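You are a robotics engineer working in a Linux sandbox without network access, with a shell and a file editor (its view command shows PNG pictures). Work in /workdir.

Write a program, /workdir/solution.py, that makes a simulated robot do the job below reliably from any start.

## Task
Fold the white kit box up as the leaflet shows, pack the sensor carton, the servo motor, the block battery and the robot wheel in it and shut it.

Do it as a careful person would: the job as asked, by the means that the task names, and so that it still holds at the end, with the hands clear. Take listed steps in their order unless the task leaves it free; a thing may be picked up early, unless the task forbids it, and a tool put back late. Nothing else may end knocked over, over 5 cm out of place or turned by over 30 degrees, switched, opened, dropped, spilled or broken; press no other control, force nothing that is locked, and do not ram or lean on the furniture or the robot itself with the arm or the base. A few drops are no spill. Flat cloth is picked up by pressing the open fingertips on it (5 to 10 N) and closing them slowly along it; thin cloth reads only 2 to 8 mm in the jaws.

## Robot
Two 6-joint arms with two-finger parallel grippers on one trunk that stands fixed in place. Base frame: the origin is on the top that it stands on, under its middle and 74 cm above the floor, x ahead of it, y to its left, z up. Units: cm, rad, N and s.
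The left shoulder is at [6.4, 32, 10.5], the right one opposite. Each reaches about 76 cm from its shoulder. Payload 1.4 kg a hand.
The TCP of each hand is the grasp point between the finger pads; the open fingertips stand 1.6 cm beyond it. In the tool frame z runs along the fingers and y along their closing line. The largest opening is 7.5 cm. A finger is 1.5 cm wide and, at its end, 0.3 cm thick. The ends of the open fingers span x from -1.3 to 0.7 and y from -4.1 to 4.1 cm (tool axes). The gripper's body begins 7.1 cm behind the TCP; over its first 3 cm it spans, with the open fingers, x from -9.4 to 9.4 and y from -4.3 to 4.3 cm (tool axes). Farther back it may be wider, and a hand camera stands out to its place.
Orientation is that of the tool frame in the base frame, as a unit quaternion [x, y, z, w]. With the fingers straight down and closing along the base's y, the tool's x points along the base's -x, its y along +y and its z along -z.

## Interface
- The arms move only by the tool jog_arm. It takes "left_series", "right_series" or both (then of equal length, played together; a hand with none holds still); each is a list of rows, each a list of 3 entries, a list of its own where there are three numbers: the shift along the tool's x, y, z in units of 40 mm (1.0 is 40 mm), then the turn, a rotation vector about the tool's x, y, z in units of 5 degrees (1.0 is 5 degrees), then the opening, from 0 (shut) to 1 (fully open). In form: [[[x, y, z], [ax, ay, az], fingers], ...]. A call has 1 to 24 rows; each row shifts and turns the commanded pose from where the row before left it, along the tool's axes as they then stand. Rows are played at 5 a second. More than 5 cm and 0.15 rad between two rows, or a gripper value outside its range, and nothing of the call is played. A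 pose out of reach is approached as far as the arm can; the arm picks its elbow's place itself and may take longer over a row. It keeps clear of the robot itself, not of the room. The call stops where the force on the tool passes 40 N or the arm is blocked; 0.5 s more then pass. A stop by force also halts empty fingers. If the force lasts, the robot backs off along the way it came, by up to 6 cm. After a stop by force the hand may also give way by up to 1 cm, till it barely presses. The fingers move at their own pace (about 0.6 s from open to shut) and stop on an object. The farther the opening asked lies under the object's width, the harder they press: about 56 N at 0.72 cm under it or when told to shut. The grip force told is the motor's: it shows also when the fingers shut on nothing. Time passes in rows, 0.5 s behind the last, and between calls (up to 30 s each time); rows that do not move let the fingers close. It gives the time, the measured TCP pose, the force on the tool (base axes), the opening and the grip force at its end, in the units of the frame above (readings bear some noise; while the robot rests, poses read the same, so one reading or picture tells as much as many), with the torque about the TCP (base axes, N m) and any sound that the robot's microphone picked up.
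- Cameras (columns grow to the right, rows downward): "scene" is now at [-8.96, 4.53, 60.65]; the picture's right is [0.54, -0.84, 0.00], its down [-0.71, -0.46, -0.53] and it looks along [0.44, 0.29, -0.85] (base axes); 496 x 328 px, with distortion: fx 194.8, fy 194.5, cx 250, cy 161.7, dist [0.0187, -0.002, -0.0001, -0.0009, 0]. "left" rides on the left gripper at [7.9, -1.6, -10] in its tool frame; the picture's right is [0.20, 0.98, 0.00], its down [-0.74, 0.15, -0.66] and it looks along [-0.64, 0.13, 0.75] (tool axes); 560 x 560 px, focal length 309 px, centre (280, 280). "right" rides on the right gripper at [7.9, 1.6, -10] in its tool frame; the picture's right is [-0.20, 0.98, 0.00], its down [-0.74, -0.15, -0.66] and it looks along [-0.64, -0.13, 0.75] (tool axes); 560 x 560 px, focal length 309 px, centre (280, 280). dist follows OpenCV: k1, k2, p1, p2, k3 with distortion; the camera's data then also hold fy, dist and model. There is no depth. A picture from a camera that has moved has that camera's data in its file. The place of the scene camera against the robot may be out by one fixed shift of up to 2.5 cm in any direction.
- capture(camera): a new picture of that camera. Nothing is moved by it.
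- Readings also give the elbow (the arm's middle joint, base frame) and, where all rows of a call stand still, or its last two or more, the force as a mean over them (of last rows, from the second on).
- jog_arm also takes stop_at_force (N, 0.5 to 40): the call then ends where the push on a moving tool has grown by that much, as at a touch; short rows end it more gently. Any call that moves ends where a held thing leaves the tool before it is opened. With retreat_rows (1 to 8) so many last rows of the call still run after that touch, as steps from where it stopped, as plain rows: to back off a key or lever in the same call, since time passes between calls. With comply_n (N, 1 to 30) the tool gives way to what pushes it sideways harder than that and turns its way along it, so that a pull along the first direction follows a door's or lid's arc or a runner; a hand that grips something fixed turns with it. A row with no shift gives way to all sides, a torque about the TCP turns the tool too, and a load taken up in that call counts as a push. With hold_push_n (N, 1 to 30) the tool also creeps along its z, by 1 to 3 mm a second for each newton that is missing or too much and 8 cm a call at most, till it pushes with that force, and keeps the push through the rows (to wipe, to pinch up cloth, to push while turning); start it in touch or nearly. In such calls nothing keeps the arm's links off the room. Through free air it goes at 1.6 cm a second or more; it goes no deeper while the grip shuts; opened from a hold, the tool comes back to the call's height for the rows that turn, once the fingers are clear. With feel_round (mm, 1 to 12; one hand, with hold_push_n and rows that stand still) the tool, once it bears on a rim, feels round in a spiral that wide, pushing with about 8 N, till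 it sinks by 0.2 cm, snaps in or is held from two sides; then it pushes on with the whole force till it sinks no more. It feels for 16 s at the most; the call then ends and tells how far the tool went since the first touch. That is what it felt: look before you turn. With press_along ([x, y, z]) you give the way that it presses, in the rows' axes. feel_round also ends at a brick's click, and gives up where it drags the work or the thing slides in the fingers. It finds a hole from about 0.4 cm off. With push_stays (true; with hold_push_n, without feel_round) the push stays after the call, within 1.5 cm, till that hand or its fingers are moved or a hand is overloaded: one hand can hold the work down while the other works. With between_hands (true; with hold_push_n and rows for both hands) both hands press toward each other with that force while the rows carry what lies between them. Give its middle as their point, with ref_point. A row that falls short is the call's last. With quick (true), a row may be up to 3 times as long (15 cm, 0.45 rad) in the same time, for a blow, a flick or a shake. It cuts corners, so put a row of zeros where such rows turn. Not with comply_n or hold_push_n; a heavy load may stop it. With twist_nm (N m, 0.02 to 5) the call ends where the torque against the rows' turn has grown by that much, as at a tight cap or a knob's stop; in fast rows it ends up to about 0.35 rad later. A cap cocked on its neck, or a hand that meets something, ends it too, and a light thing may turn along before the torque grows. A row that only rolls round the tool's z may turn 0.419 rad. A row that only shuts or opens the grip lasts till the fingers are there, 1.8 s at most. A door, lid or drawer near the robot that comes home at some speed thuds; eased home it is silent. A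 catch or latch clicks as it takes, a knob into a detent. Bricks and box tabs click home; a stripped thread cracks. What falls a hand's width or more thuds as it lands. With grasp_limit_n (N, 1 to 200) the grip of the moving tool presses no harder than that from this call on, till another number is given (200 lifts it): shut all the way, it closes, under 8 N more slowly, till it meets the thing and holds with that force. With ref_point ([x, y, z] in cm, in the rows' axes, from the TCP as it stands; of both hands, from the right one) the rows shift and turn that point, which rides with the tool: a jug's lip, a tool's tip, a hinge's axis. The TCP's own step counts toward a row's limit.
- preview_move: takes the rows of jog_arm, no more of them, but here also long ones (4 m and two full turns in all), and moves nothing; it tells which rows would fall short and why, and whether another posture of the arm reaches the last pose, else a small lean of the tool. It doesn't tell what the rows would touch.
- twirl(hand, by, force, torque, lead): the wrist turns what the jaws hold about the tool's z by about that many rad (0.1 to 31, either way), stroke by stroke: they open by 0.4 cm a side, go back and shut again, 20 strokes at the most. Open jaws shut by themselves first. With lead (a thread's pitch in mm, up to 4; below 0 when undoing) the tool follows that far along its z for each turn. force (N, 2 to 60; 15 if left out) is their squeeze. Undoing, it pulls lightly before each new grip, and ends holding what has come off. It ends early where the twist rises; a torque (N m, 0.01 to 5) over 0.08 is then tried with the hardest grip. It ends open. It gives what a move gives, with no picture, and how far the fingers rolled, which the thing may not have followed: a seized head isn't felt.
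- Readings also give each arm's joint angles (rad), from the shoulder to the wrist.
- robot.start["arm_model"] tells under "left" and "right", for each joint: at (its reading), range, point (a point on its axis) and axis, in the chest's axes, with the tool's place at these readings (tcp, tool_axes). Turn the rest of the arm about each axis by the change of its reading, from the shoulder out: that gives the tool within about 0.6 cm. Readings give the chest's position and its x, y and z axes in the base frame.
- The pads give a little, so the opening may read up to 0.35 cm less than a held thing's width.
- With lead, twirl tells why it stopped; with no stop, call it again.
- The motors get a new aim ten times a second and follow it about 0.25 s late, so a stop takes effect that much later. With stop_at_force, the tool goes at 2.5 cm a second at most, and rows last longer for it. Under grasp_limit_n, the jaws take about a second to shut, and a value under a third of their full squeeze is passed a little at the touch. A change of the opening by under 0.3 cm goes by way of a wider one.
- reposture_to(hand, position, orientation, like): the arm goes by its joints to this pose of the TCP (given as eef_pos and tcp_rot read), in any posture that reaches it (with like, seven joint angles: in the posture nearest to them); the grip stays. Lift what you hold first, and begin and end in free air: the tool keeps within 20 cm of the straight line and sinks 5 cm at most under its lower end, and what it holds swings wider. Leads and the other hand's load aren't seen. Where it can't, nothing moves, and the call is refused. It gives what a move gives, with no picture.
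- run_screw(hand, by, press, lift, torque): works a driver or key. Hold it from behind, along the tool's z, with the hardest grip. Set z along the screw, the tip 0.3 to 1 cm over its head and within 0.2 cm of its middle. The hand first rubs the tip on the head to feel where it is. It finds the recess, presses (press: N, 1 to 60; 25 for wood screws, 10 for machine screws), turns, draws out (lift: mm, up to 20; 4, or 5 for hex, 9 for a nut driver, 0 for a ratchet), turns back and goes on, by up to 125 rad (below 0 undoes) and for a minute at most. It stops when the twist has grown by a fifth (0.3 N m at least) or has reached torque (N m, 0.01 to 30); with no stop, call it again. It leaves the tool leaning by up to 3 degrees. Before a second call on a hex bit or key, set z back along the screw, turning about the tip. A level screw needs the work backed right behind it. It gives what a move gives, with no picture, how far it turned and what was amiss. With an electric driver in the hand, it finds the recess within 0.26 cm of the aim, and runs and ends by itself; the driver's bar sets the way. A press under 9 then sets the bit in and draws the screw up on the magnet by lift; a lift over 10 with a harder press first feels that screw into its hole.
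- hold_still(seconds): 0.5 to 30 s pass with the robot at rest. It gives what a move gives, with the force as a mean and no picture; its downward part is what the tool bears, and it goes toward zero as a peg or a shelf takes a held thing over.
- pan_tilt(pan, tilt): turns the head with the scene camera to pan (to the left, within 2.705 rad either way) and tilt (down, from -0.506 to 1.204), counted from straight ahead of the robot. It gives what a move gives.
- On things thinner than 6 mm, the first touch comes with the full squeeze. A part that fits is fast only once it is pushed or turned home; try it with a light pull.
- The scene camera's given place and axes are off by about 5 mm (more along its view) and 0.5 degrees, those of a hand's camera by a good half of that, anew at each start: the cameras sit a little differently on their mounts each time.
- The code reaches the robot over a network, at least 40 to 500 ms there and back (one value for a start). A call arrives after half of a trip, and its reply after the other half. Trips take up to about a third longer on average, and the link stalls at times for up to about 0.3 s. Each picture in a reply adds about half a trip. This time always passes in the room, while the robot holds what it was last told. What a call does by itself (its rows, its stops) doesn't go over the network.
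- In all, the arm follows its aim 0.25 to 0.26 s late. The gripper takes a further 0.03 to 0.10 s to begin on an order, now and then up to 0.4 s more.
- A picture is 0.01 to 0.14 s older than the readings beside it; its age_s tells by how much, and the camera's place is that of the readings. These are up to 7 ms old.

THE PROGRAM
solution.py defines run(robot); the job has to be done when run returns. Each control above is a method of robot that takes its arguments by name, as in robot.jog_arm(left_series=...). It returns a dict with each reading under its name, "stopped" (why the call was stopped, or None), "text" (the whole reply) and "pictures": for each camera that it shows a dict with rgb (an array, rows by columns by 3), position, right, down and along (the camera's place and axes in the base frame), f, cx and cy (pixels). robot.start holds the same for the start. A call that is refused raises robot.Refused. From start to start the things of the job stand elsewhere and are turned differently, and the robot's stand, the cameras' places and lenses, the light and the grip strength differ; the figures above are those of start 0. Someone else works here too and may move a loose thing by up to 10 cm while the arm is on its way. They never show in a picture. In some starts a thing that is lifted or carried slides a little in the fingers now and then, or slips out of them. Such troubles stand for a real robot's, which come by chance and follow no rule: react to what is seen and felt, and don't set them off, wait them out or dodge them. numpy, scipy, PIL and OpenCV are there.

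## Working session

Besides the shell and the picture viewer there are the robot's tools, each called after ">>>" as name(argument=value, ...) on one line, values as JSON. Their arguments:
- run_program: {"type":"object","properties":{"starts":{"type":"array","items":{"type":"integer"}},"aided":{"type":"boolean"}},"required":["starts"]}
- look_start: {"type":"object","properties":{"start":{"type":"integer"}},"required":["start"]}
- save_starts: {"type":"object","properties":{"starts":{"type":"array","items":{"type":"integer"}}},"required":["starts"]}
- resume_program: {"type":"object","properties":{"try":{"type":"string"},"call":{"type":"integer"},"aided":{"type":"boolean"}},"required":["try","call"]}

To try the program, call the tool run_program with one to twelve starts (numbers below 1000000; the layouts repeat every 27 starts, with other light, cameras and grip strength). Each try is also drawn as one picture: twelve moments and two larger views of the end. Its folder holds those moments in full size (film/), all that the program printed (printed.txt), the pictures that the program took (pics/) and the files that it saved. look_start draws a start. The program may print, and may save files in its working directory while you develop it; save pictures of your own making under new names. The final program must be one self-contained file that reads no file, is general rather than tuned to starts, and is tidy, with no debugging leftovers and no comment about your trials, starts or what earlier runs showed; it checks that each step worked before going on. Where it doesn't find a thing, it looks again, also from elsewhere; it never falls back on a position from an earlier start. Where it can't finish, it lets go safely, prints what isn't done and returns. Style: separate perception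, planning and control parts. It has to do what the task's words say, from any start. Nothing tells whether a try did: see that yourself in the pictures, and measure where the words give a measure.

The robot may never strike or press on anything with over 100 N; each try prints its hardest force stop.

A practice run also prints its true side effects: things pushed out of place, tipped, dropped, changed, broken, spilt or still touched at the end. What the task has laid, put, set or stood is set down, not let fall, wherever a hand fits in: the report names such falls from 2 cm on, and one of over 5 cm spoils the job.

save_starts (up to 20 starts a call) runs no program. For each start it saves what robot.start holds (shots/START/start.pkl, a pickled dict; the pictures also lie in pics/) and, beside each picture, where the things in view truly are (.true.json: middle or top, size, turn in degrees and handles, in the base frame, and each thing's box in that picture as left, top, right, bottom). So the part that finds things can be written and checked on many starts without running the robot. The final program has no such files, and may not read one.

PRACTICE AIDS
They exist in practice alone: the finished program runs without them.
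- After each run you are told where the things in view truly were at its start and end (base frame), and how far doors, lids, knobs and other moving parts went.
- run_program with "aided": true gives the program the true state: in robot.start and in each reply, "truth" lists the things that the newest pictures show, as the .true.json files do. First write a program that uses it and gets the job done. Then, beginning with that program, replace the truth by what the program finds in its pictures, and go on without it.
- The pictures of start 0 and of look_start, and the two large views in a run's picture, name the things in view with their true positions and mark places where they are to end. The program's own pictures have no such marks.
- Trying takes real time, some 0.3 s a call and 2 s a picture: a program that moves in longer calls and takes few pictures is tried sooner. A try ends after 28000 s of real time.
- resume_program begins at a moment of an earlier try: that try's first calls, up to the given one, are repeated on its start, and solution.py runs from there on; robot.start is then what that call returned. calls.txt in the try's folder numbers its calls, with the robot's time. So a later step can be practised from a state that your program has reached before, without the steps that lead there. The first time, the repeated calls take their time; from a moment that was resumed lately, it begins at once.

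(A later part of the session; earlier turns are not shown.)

```bash
cd /workdir; ls runs/041_start12/film runs/041_start10/film runs/041_start4/film | paste -sd' '; grep -A8 "t529" runs/041_start12/out.txt | cut -c1-170; cat > /tmp/a.py <<'E'
import sys,re,glob; sys.path.insert(0,'/workdir/tools')
from selfcol import *
log,st=load('041_start12')
for i in (258,259,262):
    r=log[i][2]; print({h:(r[h+'_joint angles'],r[h+'_elbow'],r[h+'_eef_pos'],r[h+'_ft_force'],r[h+'_wrist_torque']) for h in HANDS})
r=log[259][2]
for h in HANDS:
    q=inverse(h,np.array(r[h+'_eef_pos']),Rotation.from_quat(r[h+'_tcp_rot']).as_matrix())[0]; c,rr=arm_balls(h,q,0.8); print(h,{n:tuple(x.round(0).astype(int).tolist()) for n,x in list(zip(NAMES,c))[26:]})
E
python3 /tmp/a.py
```

```text
runs/041_start10/film: 00_0s.png 01_19s.png 02_61s.png 03_116s.png 04_226s.png 05_335s.png 06_465s.png 07_630s.png 08_783s.png 09_972s.png 10_1133s.png 11_1379s.png  runs/041_start12/film: 00_0s.png 01_16s.png 02_42s.png 03_85s.png 04_128s.png 05_204s.png 06_323s.png 07_445s.png 08_576s.png 09_679s.png 10_798s.png 11_852s.png  runs/041_start4/film: 00_0s.png 01_15s.png 02_64s.png 03_104s.png 04_218s.png 05_318s.png 06_468s.png 07_640s.png 08_790s.png 09_905s.png 10_1119s.png 11_1206s.png
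slid    t529 [-0.1 -2.5 17.4] F[0. 0. 0.] w0.00  box [20.4, -14.6, 0.2] -160.0 t0
== FrontRoll front wall t529 
ready   t547 [1.3 l 1 -2 28 -15] hold [-4.  0.] lean 30  box [20.4, -14.6, 0.1] -160.0 t0
bent    t556 [ 5.8 -2.1  2.4] F[ 1.  0. -4.] w2.32 FW=90 WT=31 S-=85 IW=117
shut    t558 [ 6.5 -2.   2.4] F[ 0.  0. -1.] w0.83 WT=55 S+=87 be+=92 S-=87 IW=124
top     t576 [ 7.4 -7.5  5.7] F[ 3.  2. -1.] w0.00 WT=58 be+=90 IW=122 box [19.3, -14.9, 0.2] -162.0 t0
eased   t580 [ 6.5 -1.7  2.6] F[-0. -1. -2.] w0.80 WT=56
eased   t583 [ 6.5 -1.6  2.6] F[-0. -1. -2.] w0.84 
rocked  t587 [ 6.3 -1.7  2.4] F[ 1. -0.  1.] w0.81 IW=123 box [19.2, -15.1, 0.2] -161.0 t0
top     t602 [ 7.4 -7.1  5.8] F[ 3.  1. -1.] w0.00 WT=58 IW=121 box [18.9, -14.9, 0.2] -162.0 t1
{'left': ([1.461, 0.607, 0.0, 1.398, 1.14, 1.817, -1.374], [7.89, 13.32, 32.11], [18.68, -9.71, 4.82], [1.3, 0.5, 0.6], [0.07, 0.01, 0.01]), 'right': ([0.38, 0.456, 0.0, 1.822, 1.274, 0.773, 1.641], [18.58, -24.97, 34.32], [28.4, -4.92, 8.2], [2.8, -0.1, -0.3], [0.04, -0.09, 0.03])}
{'left': ([1.471, 0.607, 0.0, 1.398, 1.145, 1.813, -1.379], [7.91, 12.94, 32.36], [18.19, -9.77, 4.8], [-1.7, 0.8, 0.5], [0.01, -0.09, -0.17]), 'right': ([0.382, 0.333, 0.0, 2.009, 1.145, 0.773, 1.639], [15.76, -26.03, 35.19], [25.75, -5.93, 7.66], [6.9, -0.6, 0.4], [-0.12, -0.05, 0.27])}
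{'left': ([1.473, 0.607, 0.0, 1.398, 1.147, 1.813, -1.381], [7.91, 12.94, 32.36], [18.16, -9.76, 4.8], [-2.3, 1.2, 1.3], [0.01, -0.05, -0.17]), 'right': ([0.382, 0.33, 0.0, 2.016, 1.138, 0.771, 1.641], [15.74, -25.91, 35.69], [25.67, -5.93, 7.58], [0.7, -0.6, -0.7], [0.04, -0.17, 0.29])}
left {'h6': (11, -11, 15), 'h7': (10, -12, 20), 'h8': (16, -10, 17), 'h9': (19, -8, 17), 'h10': (23, -6, 17), 'w0': (11, -19, 20), 'w1': (10, -12, 24), 'fa0': (10, -12, 27), 'fa1': (10, -7, 28), 'fa2': (9, -2, 29), 'fa3': (9, 3, 30), 'fa4': (8, 8, 31), 'fa5': (8, 13, 32), 'ua0': (7, 16, 28), 'ua1': (7, 19, 23), 'ua2': (7, 22, 19), 'ua3': (6, 25, 15), 'ua4': (6, 28, 10)}
right {'h6': (31, -16, 12), 'h7': (34, -19, 16), 'h8': (32, -12, 16), 'h9': (32, -9, 18), 'h10': (33, -5, 19), 'w0': (40, -16, 13), 'w1': (35, -18, 19), 'fa0': (36, -18, 23), 'fa1': (32, -20, 25), 'fa2': (28, -21, 28), 'fa3': (24, -23, 30), 'fa4': (20, -24, 33), 'fa5': (16, -26, 35), 'ua0': (14, -27, 30), 'ua1': (13, -27, 25), 'ua2': (11, -28, 20), 'ua3': (9, -29, 15), 'ua4': (8, -29, 10)}
```

View /workdir/runs/041_start12/film/08_576s.png

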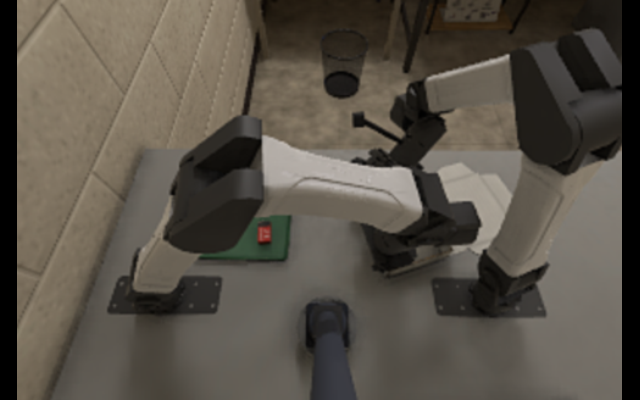

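```bash
cd /workdir; cat > /tmp/a.py <<'E'
import sys,re,glob; sys.path.insert(0,'/workdir/tools')
from selfcol import *
for run,i in (('041_start12',262),('041_start5',502),('041_start5',516)):
    log,st=load(run); r=log[i][2]; E=estimate_at(st,i); B={}; T={}
    for h in HANDS:
        q=inverse(h,np.array(r[h+'_eef_pos']),Rotation.from_quat(r[h+'_tcp_rot']).as_matrix())[0]; T[h]=E.true_pose(h,q); B[h]=arm_balls(h,inverse(h,*T[h])[0],r[h+'_gripper_width'])
    a,b=B['left'],B['right']; D=(np.linalg.norm(a[0][:,None]-b[0],axis=2)-a[1][:,None]-b[1])[:31,:31]
    o=[np.unravel_index(k,D.shape) for k in np.argsort(D.ravel())[:6]]
    print(run,i,' '.join('%s/%s %.1f'%(NAMES[u],NAMES[v],D[u,v]) for u,v in o)); print('  l cam in r tool',((a[0][30]-T['right'][0])@T['right'][1]).round(1),'r cam in l tool',((b[0][30]-T['left'][0])@T['left'][1]).round(1), 'r tip in l tool',((T['right'][0]-T['left'][0])@T['left'][1]).round(1), (T['left'][1].T@T['right'][1]).round(2).T.tolist())
E
python3 /tmp/a.py; python3 -c "
from PIL import Image
a=Image.open('/workdir/runs/041_start12/film/08_576s.png').crop((330,90,530,290)).resize((800,800),Image.BICUBIC).point(lambda v:int(255*(v/255)**.5)); a.save('/workdir/view/a.png')"
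```

```text
041_start12 262 h10/h10 4.3 h10/f9 4.6 h10/h4 5.0 h10/f3 5.2 h10/h9 5.7 h10/f3 5.8
  l cam in r tool [ 7.  -4.8 -4.3] r cam in l tool [ 16.7   1.8 -11.3] r tip in l tool [ 7.4  0.3 -1.4] [[0.4, -0.71, -0.57], [0.81, -0.02, 0.59], [-0.43, -0.7, 0.57]]
041_start5 502 h10/f9 5.0 h10/h4 5.2 h10/h10 5.4 h10/f3 5.7 h10/f3 6.4 h10/h9 6.5
  l cam in r tool [ 6.8 -6.1 -4.2] r cam in l tool [ 18.    1.6 -11.1] r tip in l tool [ 9.   0.4 -0.9] [[0.38, -0.73, -0.57], [0.82, -0.02, 0.57], [-0.42, -0.68, 0.59]]
041_start5 516 h10/f9 5.2 h10/h10 5.5 h10/h4 5.6 h10/f3 5.7 h10/f3 6.3 h10/f1 6.5
  l cam in r tool [ 7.1 -5.8 -3.6] r cam in l tool [ 18.    1.9 -10.7] r tip in l tool [ 8.4  0.3 -1.1] [[0.38, -0.7, -0.6], [0.79, -0.09, 0.6], [-0.48, -0.7, 0.52]]
```

View /workdir/view/a.png

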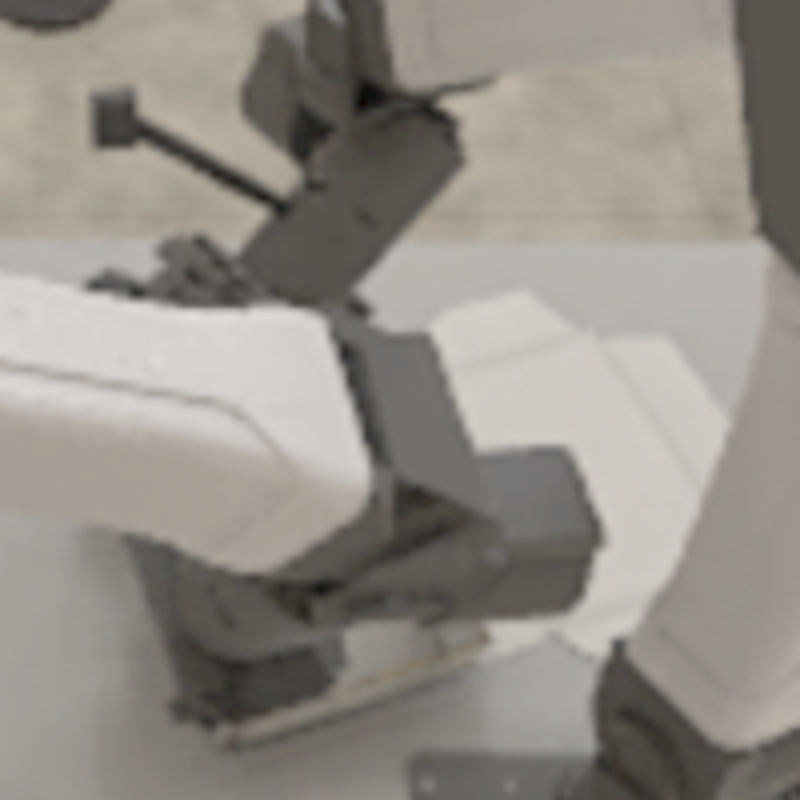

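```bash
cd /workdir; for s in 4 5 6 10 12 23; do echo "## $s"; grep -A5 "== FrontRoll" runs/041_start$s/out.txt | grep -E "^(==|ready|bent|shut|  look)" | sed -E 's/ box \[/ [/; s/front wall //; s/hold \[[^]]*\] lean [0-9]+//; s/ (S[+-]|[fb]e[+-])=(8[0-9]|9[0-3])\b//g' | paste -sd' ' | sed 's/== FrontRoll/\n/g' | sed -E 's/  +/ /g; s/(ready|bent|shut) t[0-9]+/\1/g' | head -4 | cut -c1-290; done
```

```text
## 4

 t550 ready [2.0 l 1 0 28 0] [21.7, -17.9, 0.1] -168.0 t0 bent [ 5.7 -0.3 2.1] F[ 0. 0. -3.] w2.26 FW=90 WT=35 IW=117 [21.7, -17.9, 0.1] -169.0 t0 shut [ 6.4 -0.4 2.1] F[-0. 0. 0.] w0.82 WT=56 IW=123 
 t589 FW=51 WT=29 IW=70 [21.7, -18.2, 0.2] -169.0 t0 ready [2.0 l 1 0 28 0] [21.7, -18.2, 0.1] -169.0 t0 bent [ 5.9 -0.3 2.6] F[-0. 0. -5.] w2.14 FW=89 WT=24 IW=126 shut [ 6.4 -0.4 2.5] F[ 0. 0. -1.] w0.95 FW=91 WT=47 
 t622 FW=52 WT=25 IW=74 [21.9, -19.5, 0.2] -169.0 t0 ready [2.1 l 1 0 28 0] [21.9, -19.5, 0.1] -169.0 t0 bent [ 5.3 -0.5 5.3] F[ -1. -0. -12.] w3.50 FW=78 WT=-9 BW=9 fe-=101 IW=128 [21.9, -19.6, 1.2] -169.0 t9 shut [ 5.1 -0.6 5.5] F[-1. -0. -9.] w3.38 FW=80 WT=-12 fe+=95 IW=131 [21.9, -19.
## 5

 t552 ready [2.3 l 1 2 28 0] [21.4, -16.3, 0.1] -171.0 t0 bent [5.3 1.6 4.7] F[ -1. -1. -10.] w2.28 FW=92 WT=15 IW=85 fe+=109 fe-=115 shut [5.5 1.7 4.8] F[-0. -1. -7.] w2.00 WT=1 IW=103 fe+=106 fe-=111 look l True (224, 253) WT13~11(4) IW46~9(55) 
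 t588 ready [2.0 l 1 0 28 0] bent [ 5.8 -0.1 2. ] F[ 1. 0. -1.] w2.22 FW=90 WT=16 IW=136 shut [ 6.2 -0.2 2. ] F[1. 1. 2.] w1.00 WT=48 IW=127 
 t720 look l True (146, 213) IW69~5(72) ready [1.5 l 1 0 28 0] BW=0 [19.0, -16.1, 0.1] -173.0 t0 bent [ 6. -0.2 1.8] F[ 1. 1. -1.] w3.37 FW=88 WT=29 IW=119 shut [ 6.6 -0.2 1.8] F[0. 1. 2.] w0.81 FW=91 WT=55 IW=124 
## 6

 t574 ready [1.4 l -1 0 28 15] [27.1, -6.2, 0.1] 170.0 t0 bent [5.5 0.3 2.9] F[ 0. -1. -7.] w2.40 FW=89 WT=29 IW=114 shut [6.3 0.3 2.8] F[-0. -1. -4.] w0.87 FW=91 WT=53 IW=124
## 10

 t569 ready [1.7 l 1 2 20 15] [26.4, -18.0, 0.1] -180.0 t0 bent [5.5 2.4 2.4] F[ 1. -1. -2.] w2.16 FW=90 WT=33 IW=120 [26.4, -18.0, 0.1] 180.0 t0 shut [6.1 2.4 2.4] F[ 1. -1. 0.] w0.86 WT=55 IW=123 [26.4, -18.0, 0.1] -180.0 t0 
 t657 FW=52 WT=33 IW=73 [24.9, -18.4, 0.2] 179.0 t0 look l False (37, 189) ready [1.6 l -1 2 28 0] [24.9, -18.3, 0.1] 179.0 t0 bent [5.1 2.7 5.1] F[ -1. -0. -13.] w3.19 FW=80 WT=-6 IW=123 BW=6 fe+=108 fe-=98 [25.0, -18.4, 0.8] 179.0 t6 shut [5. 2.7 5.2] F[ 1. -0. -11.] w3.14 FW=82 WT=-8 [2
 t687 look l False (50, 213) WT-8~15(9) ready [1.6 l -1 2 28 0] WT=9 [25.0, -18.4, 0.1] 179.0 t0 bent [5.6 2.3 2.2] F[ 1. -0. -4.] w2.22 FW=89 WT=25 IW=127 [25.0, -18.3, 0.1] 180.0 t0 shut [6.1 2.3 2.2] F[ 0. -0. -1.] w0.87 WT=53 IW=125 
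## 12

 t529 ready [1.3 l 1 -2 28 -15] [20.4, -14.6, 0.1] -160.0 t0 bent [ 5.8 -2.1 2.4] F[ 1. 0. -4.] w2.32 FW=90 WT=31 IW=117 shut [ 6.5 -2. 2.4] F[ 0. 0. -1.] w0.83 WT=55 IW=124 
 t651 look l True (155, 177) WT35~4(33) ready [1.5 l -1 -2 20 -15] [18.4, -14.6, 0.1] -161.0 t0 bent [ 5.6 -1.3 4.6] F[ 1. 1. -11.] w3.14 FW=80 WT=-6 BW=4 fe+=98 IW=127 fe-=99 [18.5, -14.6, 0.6] -161.0 t4 shut [ 5.6 -1.3 4.5] F[ 2. 1. -8.] w3.00 FW=83 WT=-8 fe+=96 IW=129 look l True (209, 
 t724 ready [2.0 l -1 0 28 0] [20.1, -18.2, 0.1] -161.0 t0 bent [5.9 0.3 3.2] F[ 1. -0. -6.] w1.94 FW=89 WT=21 IW=124 shut [6.3 0.2 2.7] F[ 2. -1. -1.] w0.85 WT=52 
## 23

 t673 ready [2.2 l 1 2 28 15] [26.0, -25.5, 0.1] -180.0 t0 bent [5.4 2. 3.8] F[ 0. -1. -6.] w2.36 FW=89 WT=29 IW=105 [26.1, -25.6, 0.1] 180.0 t0 shut [5.8 2. 3.8] F[ 0. -1. -3.] w1.61 WT=33 IW=115 look l False (67, 216) FW55~15(36) WT30~15(33) IW65~15(46) 
 t713 look l False (38, 169) WT33~15(11) ready [2.2 l 1 2 28 15] WT=11 IW=47 bent [7.5 1.4 2.9] F[-1. 1. -4.] w2.21 FW=16 WT=15 fe+=157 IW=71 [27.6, -23.6, 0.1] 172.0 t0 shut [6.5 1.5 3.2] F[ 1. 1. -1.] w0.02 fe+=152 look l False (37, 125) FW55~15(16) WT30~15(15) IW65~15(70) 
 t742 look l False (30, 185) ready [2.2 l 1 2 28 15] bent [7.3 1.5 3.1] F[-1. 0. -4.] w2.12 fe+=153 IW=78 [27.5, -23.7, 0.1] 173.0 t0 shut [6.5 1.4 3.3] F[ 1. 1. -1.] w0.00 fe+=147 look l False (59, 208) FW55~15(15) WT30~15(15) IW65~15(78) 
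```

```bash
cd /workdir; wc -l src/*.py dev/*.py exp/f1.py; cat mk.sh; cat src/a_geometry.py
```

```text
   227 src/a_geometry.py
   354 src/b_track.py
   186 src/c_plan.py
   498 src/c_shapes.py
   209 src/c_zplanner.py
   123 src/d_control.py
   372 src/e_job.py
   124 dev/ctl.py
   127 dev/harness.py
    59 dev/kin.py
    38 exp/f1.py
  2317 total
#!/bin/bash
cat src/[a-e]_*.py dev/harness.py "$@" > solution.py; python3 -m py_compile solution.py
"""Folds the kit box, packs the four parts into it and shuts it.

Lengths are in cm, angles of hinges in degrees, other angles in rad. The box frame has u toward the
front wall, v to the left of that and z up, with its origin on the table under the middle of the bottom.
"""
import collections
import copy
import functools
import itertools
import re

import cv2
import numpy as np
from scipy.ndimage import map_coordinates
from scipy.sparse import coo_matrix
from scipy.sparse.csgraph import dijkstra
from scipy.spatial import ConvexHull
from scipy.spatial.transform import Rotation

# ======================================================================================================
# Models: the arms, the hands and the box
# ======================================================================================================

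HANDS = ('left', 'right')
SIDE = {'left': 1, 'right': -1}
OTHER = {'left': 'right', 'right': 'left'}
X, Y, Z = np.eye(3)


def unit(v):
    v = np.asarray(v, float)
    return v / (np.linalg.norm(v, axis=-1, keepdims=True) + 1e-12)


def skew(v):
    return np.array([[0, -v[2], v[1]], [v[2], 0, -v[0]], [-v[1], v[0], 0]])


def turn(axis, angle):
    """Rotation matrices about a unit axis, for one angle or an array of them."""
    k, a = skew(axis), np.asarray(angle, float)[..., None, None]
    return np.eye(3) + np.sin(a) * k + (1 - np.cos(a)) * (k @ k)


def from_rotvec(w):
    return cv2.Rodrigues(np.array(w, float))[0]


def to_rotvec(R):
    return Rotation.from_matrix(R).as_rotvec()


def frame(fingers, closing):
    """The tool's axes for these directions of the fingers and of their closing line."""
    z = unit(fingers)
    y = unit(np.asarray(closing, float) - z * (z @ closing))
    return np.array([skew(y) @ z, y, z]).T


JOINT_MIN = np.array([-2.583, -1.536, 0.035, -1.536, 0.035, -2.059])
JOINT_MAX = np.array([3.019, 2.059, 3.054, 1.536, 3.107, 2.059])
JOINT_STIFFNESS = np.array([80, 80, 80, 10.5, 10.5, 10.5])
JOINT_LAG = np.radians([0.28, 0.55, 0.5, 0.52, 0.52, 0.4])
UPPER_ARM, FOREARM, WRIST = 26.4, np.array([24.5, 0, 6.0]), 7.4
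WRIST_TO_TCP = np.array([4.4, 0, 16.63])
FLANGE = turn(Y, np.pi / 2)
FULL_OPENING = 7.5
JAW_STEP = 0.33  # the least change of the opening that the jaws make directly
TIP_Z = 1.6
CAMERA_PLACE = {hand: np.array([7.9, -1.6 * s, -10]) for hand, s in SIDE.items()}
CAMERA_AXES = {hand: Rotation.from_matrix(np.array([[0.2 * s, 0.98, 0], [-0.74, 0.15 * s, -0.66], [-0.64, 0.13 * s, 0.75]]).T).as_matrix()
               for hand, s in SIDE.items()}


def shoulder(hand):
    return np.array([6.0, 30.0 * SIDE[hand], 10.5])


def arm_chain(hand, q):
    """Points on the six joint axes, these axes, and the TCP's position and axes."""
    s, q = -SIDE[hand], np.moveaxis(np.asarray(q, float), -1, 0)
    base = turn(Z, s * q[0])
    upper = base @ turn(Y, q[1])
    fore = upper @ turn(Y, q[2] - np.pi / 2)
    link = fore @ turn(Y, q[3])
    wrist = link @ turn(Z, -s * (q[4] - np.pi / 2))
    R = wrist @ turn(X, s * q[5]) @ FLANGE
    points = [shoulder(hand) + 0 * base[..., 0], shoulder(hand) + 2 * base[..., 0]]
    points.append(points[-1] + UPPER_ARM * upper[..., 2])
    points.append(points[-1] + fore @ FOREARM)
    points += [points[-1] + WRIST * link[..., 0]] * 2
    axes = [s * base[..., 2], base[..., 1], base[..., 1], base[..., 1], -s * link[..., 2], s * wrist[..., 0]]
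    return points, axes, points[-1] + R @ WRIST_TO_TCP, R


def forward(hand, q):
    return arm_chain(hand, q)[2:]


def inverse(hand, p, R):
    """Joint angles for TCP poses, and their margin to the nearest limit (negative: out of reach)."""
    s = -SIDE[hand]
    w = p - R @ WRIST_TO_TCP - shoulder(hand)
    azimuth = np.arctan2(w[..., 1], w[..., 0])
    M = turn(Z, -azimuth) @ R @ FLANGE.T
    yaw = np.arcsin(np.clip(M[..., 1, 0], -1, 1))
    pitch = (np.arctan2(-M[..., 2, 0], M[..., 0, 0]) + np.pi / 2) % (2 * np.pi) - np.pi / 2
    N = turn(Z, -yaw) @ turn(Y, -pitch) @ M
    out = np.hypot(w[..., 0], w[..., 1]) - 2 - WRIST * np.cos(pitch)
    up = w[..., 2] + WRIST * np.sin(pitch)
    span, fore = np.hypot(out, up), np.linalg.norm(FOREARM)
    bend = np.arccos(np.clip((span ** 2 - UPPER_ARM ** 2 - fore ** 2) / (2 * UPPER_ARM * fore), -1, 1))
    lift = np.arctan2(out, up) - np.arctan2(fore * np.sin(bend), UPPER_ARM + fore * np.cos(bend))
    elbow = bend + np.arctan2(FOREARM[2], FOREARM[0])
    q = np.stack([s * azimuth, lift, elbow, pitch - lift - elbow + np.pi / 2, np.pi / 2 - s * yaw,
                  s * np.arctan2(N[..., 2, 1], N[..., 1, 1])], -1)
    margin = np.minimum(np.minimum(q - JOINT_MIN, JOINT_MAX - q).min(-1), (UPPER_ARM + fore - span) / 8)
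    return q, margin


def jacobian(hand, q, at):
    """Motion (rows: shift, turn) of the tool at the place `at` for each joint (columns)."""
    points, axes, _, _ = arm_chain(hand, q)
    return np.array([np.r_[np.cross(a, at - p), a] for p, a in zip(points, axes)]).T


def within_limits(hand, q):
    """Joint angles inside their ranges that keep the fingertips where these angles have them."""
    low, high = JOINT_MIN + 0.02, JOINT_MAX - 0.02
    if ((q >= low) & (q <= high)).all():
        return q
    p, R = forward(hand, q)
    target = p + R @ fingertip(0, 0)
    for _ in range(6):
        q = np.clip(q, low, high)
        p, R = forward(hand, q)
        J = jacobian(hand, q, target)[:3] * ((q > low) & (q < high))
        q = q + J.T @ np.linalg.solve(J @ J.T + 4 * np.eye(3), target - p - R @ fingertip(0, 0))
    return np.clip(q, low, high)


def fingertip(finger, opening):
    """The end of a finger (+1 or -1; 0 for the point between them) in the tool frame."""
    return np.array([0.1, finger * opening / 2, TIP_Z])


# Cross-sections of a finger from its tip back: z, x of the back edge, and its thickness.
FINGER_SECTIONS = ((1.6, -0.5, 0.22), (-1.45, -3.8, 0.62), (-3.3, -6.3, 1.45), (-4.4, -9.2, 1.9), (-7.1, -9.4, 2.7))
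FINGER_FRONT = 0.7


class Panel:
    """A rigid piece of the blank: its outline lying flat, its hinge and the edges that are cut."""

    def __init__(self, parent, pivot, axis, outline, cuts):
        self.parent, self.outline = parent, np.array(outline, float)
        self.pivot, self.axis = np.array([*pivot, CARD / 2]), np.array([*axis, 0.0])
        ends = np.roll(self.outline, -1, 0)
        normals = unit((ends - self.outline) @ [[0, -1], [1, 0]])
        self.normals = normals * np.sign(((self.outline - self.outline.mean(0)) * normals).sum(1))[:, None]
        self.cuts = [(self.outline[i], ends[i], self.normals[i]) for i in cuts]


CARD = 0.3
HALF_WIDTH, HALF_LENGTH, WALL = 8.15, 6.66, 4.69


def blank_panels():
    def both(half):
        return half + [(u, -v) for u, v in half[::-1]]

    panels = {
        'bottom': Panel(None, (0, 0), (0, 0), both([(6.66, 8.15), (-6.66, 8.15)]), ()),
        'front wall': Panel('bottom', (6.66, 0), (0, -1), both([(11.35, 8.27), (7.2, 8.27), (6.66, 8.15)]), (0, 4)),
        'wall top': Panel('front wall', (11.35, 0), (0, -1), both([(12.03, 7.85), (11.35, 7.88)]), ()),
        'inner wall': Panel('wall top', (12.03, 0), (0, -1), both([(16.4, 7.55), (12.03, 7.85)]), (0, 2)),
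        'back wall': Panel('bottom', (-6.66, 0), (0, 1), both([(-6.66, 8.14), (-11.38, 8.14)]), (0, 2)),
        'lid': Panel('back wall', (-11.38, 0), (0, 1), both([(-11.38, 7.72), (-23.63, 7.72)]), ()),
        'flap': Panel('lid', (-23.63, 0), (0, 1), both([(-23.63, 7.17), (-27.48, 6.08)]), (0, 1, 2)),
    }
    panels['inner wall'].cuts.append((np.array([16.4, -2.75]), np.array([16.4, 2.75]), X[:2]))
    for s in (1, -1):
        m = np.array([1, s])
        panels['side', s] = Panel('bottom', m * (0, 8.15), (s, 0),
                                  m * [(6.33, 8.15), (6.33, 12.84), (-6.33, 12.84), (-6.33, 8.15)], (1,))
        panels['front ear', s] = Panel(('side', s), m * (6.33, 10), (0, -1), m * [
            (6.33, 8.47), (12.24, 8.47), (12.24, 11.62), (10.25, 12.64), (6.33, 12.64)], range(4))
        panels['back ear', s] = Panel(('side', s), m * (-6.33, 10), (0, 1), m * [
            (-6.33, 8.48), (-11.78, 8.48), (-11.78, 11.62), (-9.78, 12.65), (-6.33, 12.65)], range(4))
        panels['wing', s] = Panel('lid', m * (-17, 7.72), (s, 0), m * [
            (-12.1, 7.72), (-12.2, 8.45), (-12.75, 9.25), (-13.6, 10.0), (-14.8, 10.8), (-16.35, 11.55),
            (-21.45, 11.53), (-22.85, 7.72)], range(7))
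        panels['inner wall'].cuts.append((m * (16.72, 2.9), m * (16.72, 6.05), X[:2]))
        panels['bottom'].cuts += [(m * (5.76, 2.58), m * (5.76, 6.32), X[:2]), (m * (6.24, 2.58), m * (6.24, 6.32), -X[:2])]
    return panels


PANELS = blank_panels()
HINGES = [name for name in PANELS if name != 'bottom']
WALLS = ('side', 1), ('side', -1)
FRONT_PARTS = 'front wall', 'wall top', 'inner wall'
FRONT_EARS, BACK_EARS = ((('front ear', 1), ('front ear', -1)), (('back ear', 1), ('back ear', -1)))
LID_EDGES = ('wing', 1), ('wing', -1), 'flap'
LID_PARTS = 'back wall', 'lid', *LID_EDGES

# The parts to pack: their length, width and height, and their place in the box. The wheel is round.
PARTS = {'servo motor': ((5.4, 4.1, 2.0), (-2.8, -3.2)), 'robot wheel': ((4.8, 4.8, 1.8), (-2.5, 3.2)),
         'sensor carton': ((5.4, 3.6, 1.8), (2.0, -3.2)), 'block battery': ((4.6, 2.6, 1.7), (2.3, 3.2))}


@functools.lru_cache(maxsize=4096)
def bent(name, angle):
    panel = PANELS[name]
    R = turn(panel.axis, np.radians(angle))
    return R, panel.pivot - R @ panel.pivot


def placement(name, angles):
    """The rotation and the shift that take a panel from the flat blank to its place in the box frame."""
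    if name == 'bottom':
        return np.eye(3), np.zeros(3)
    (R, t), (S, u) = placement(PANELS[name].parent, angles), bent(name, float(angles.get(name, 0)))
    return R @ S, t + R @ u


def fold(angles):
    return {name: placement(name, angles) for name in PANELS}
```

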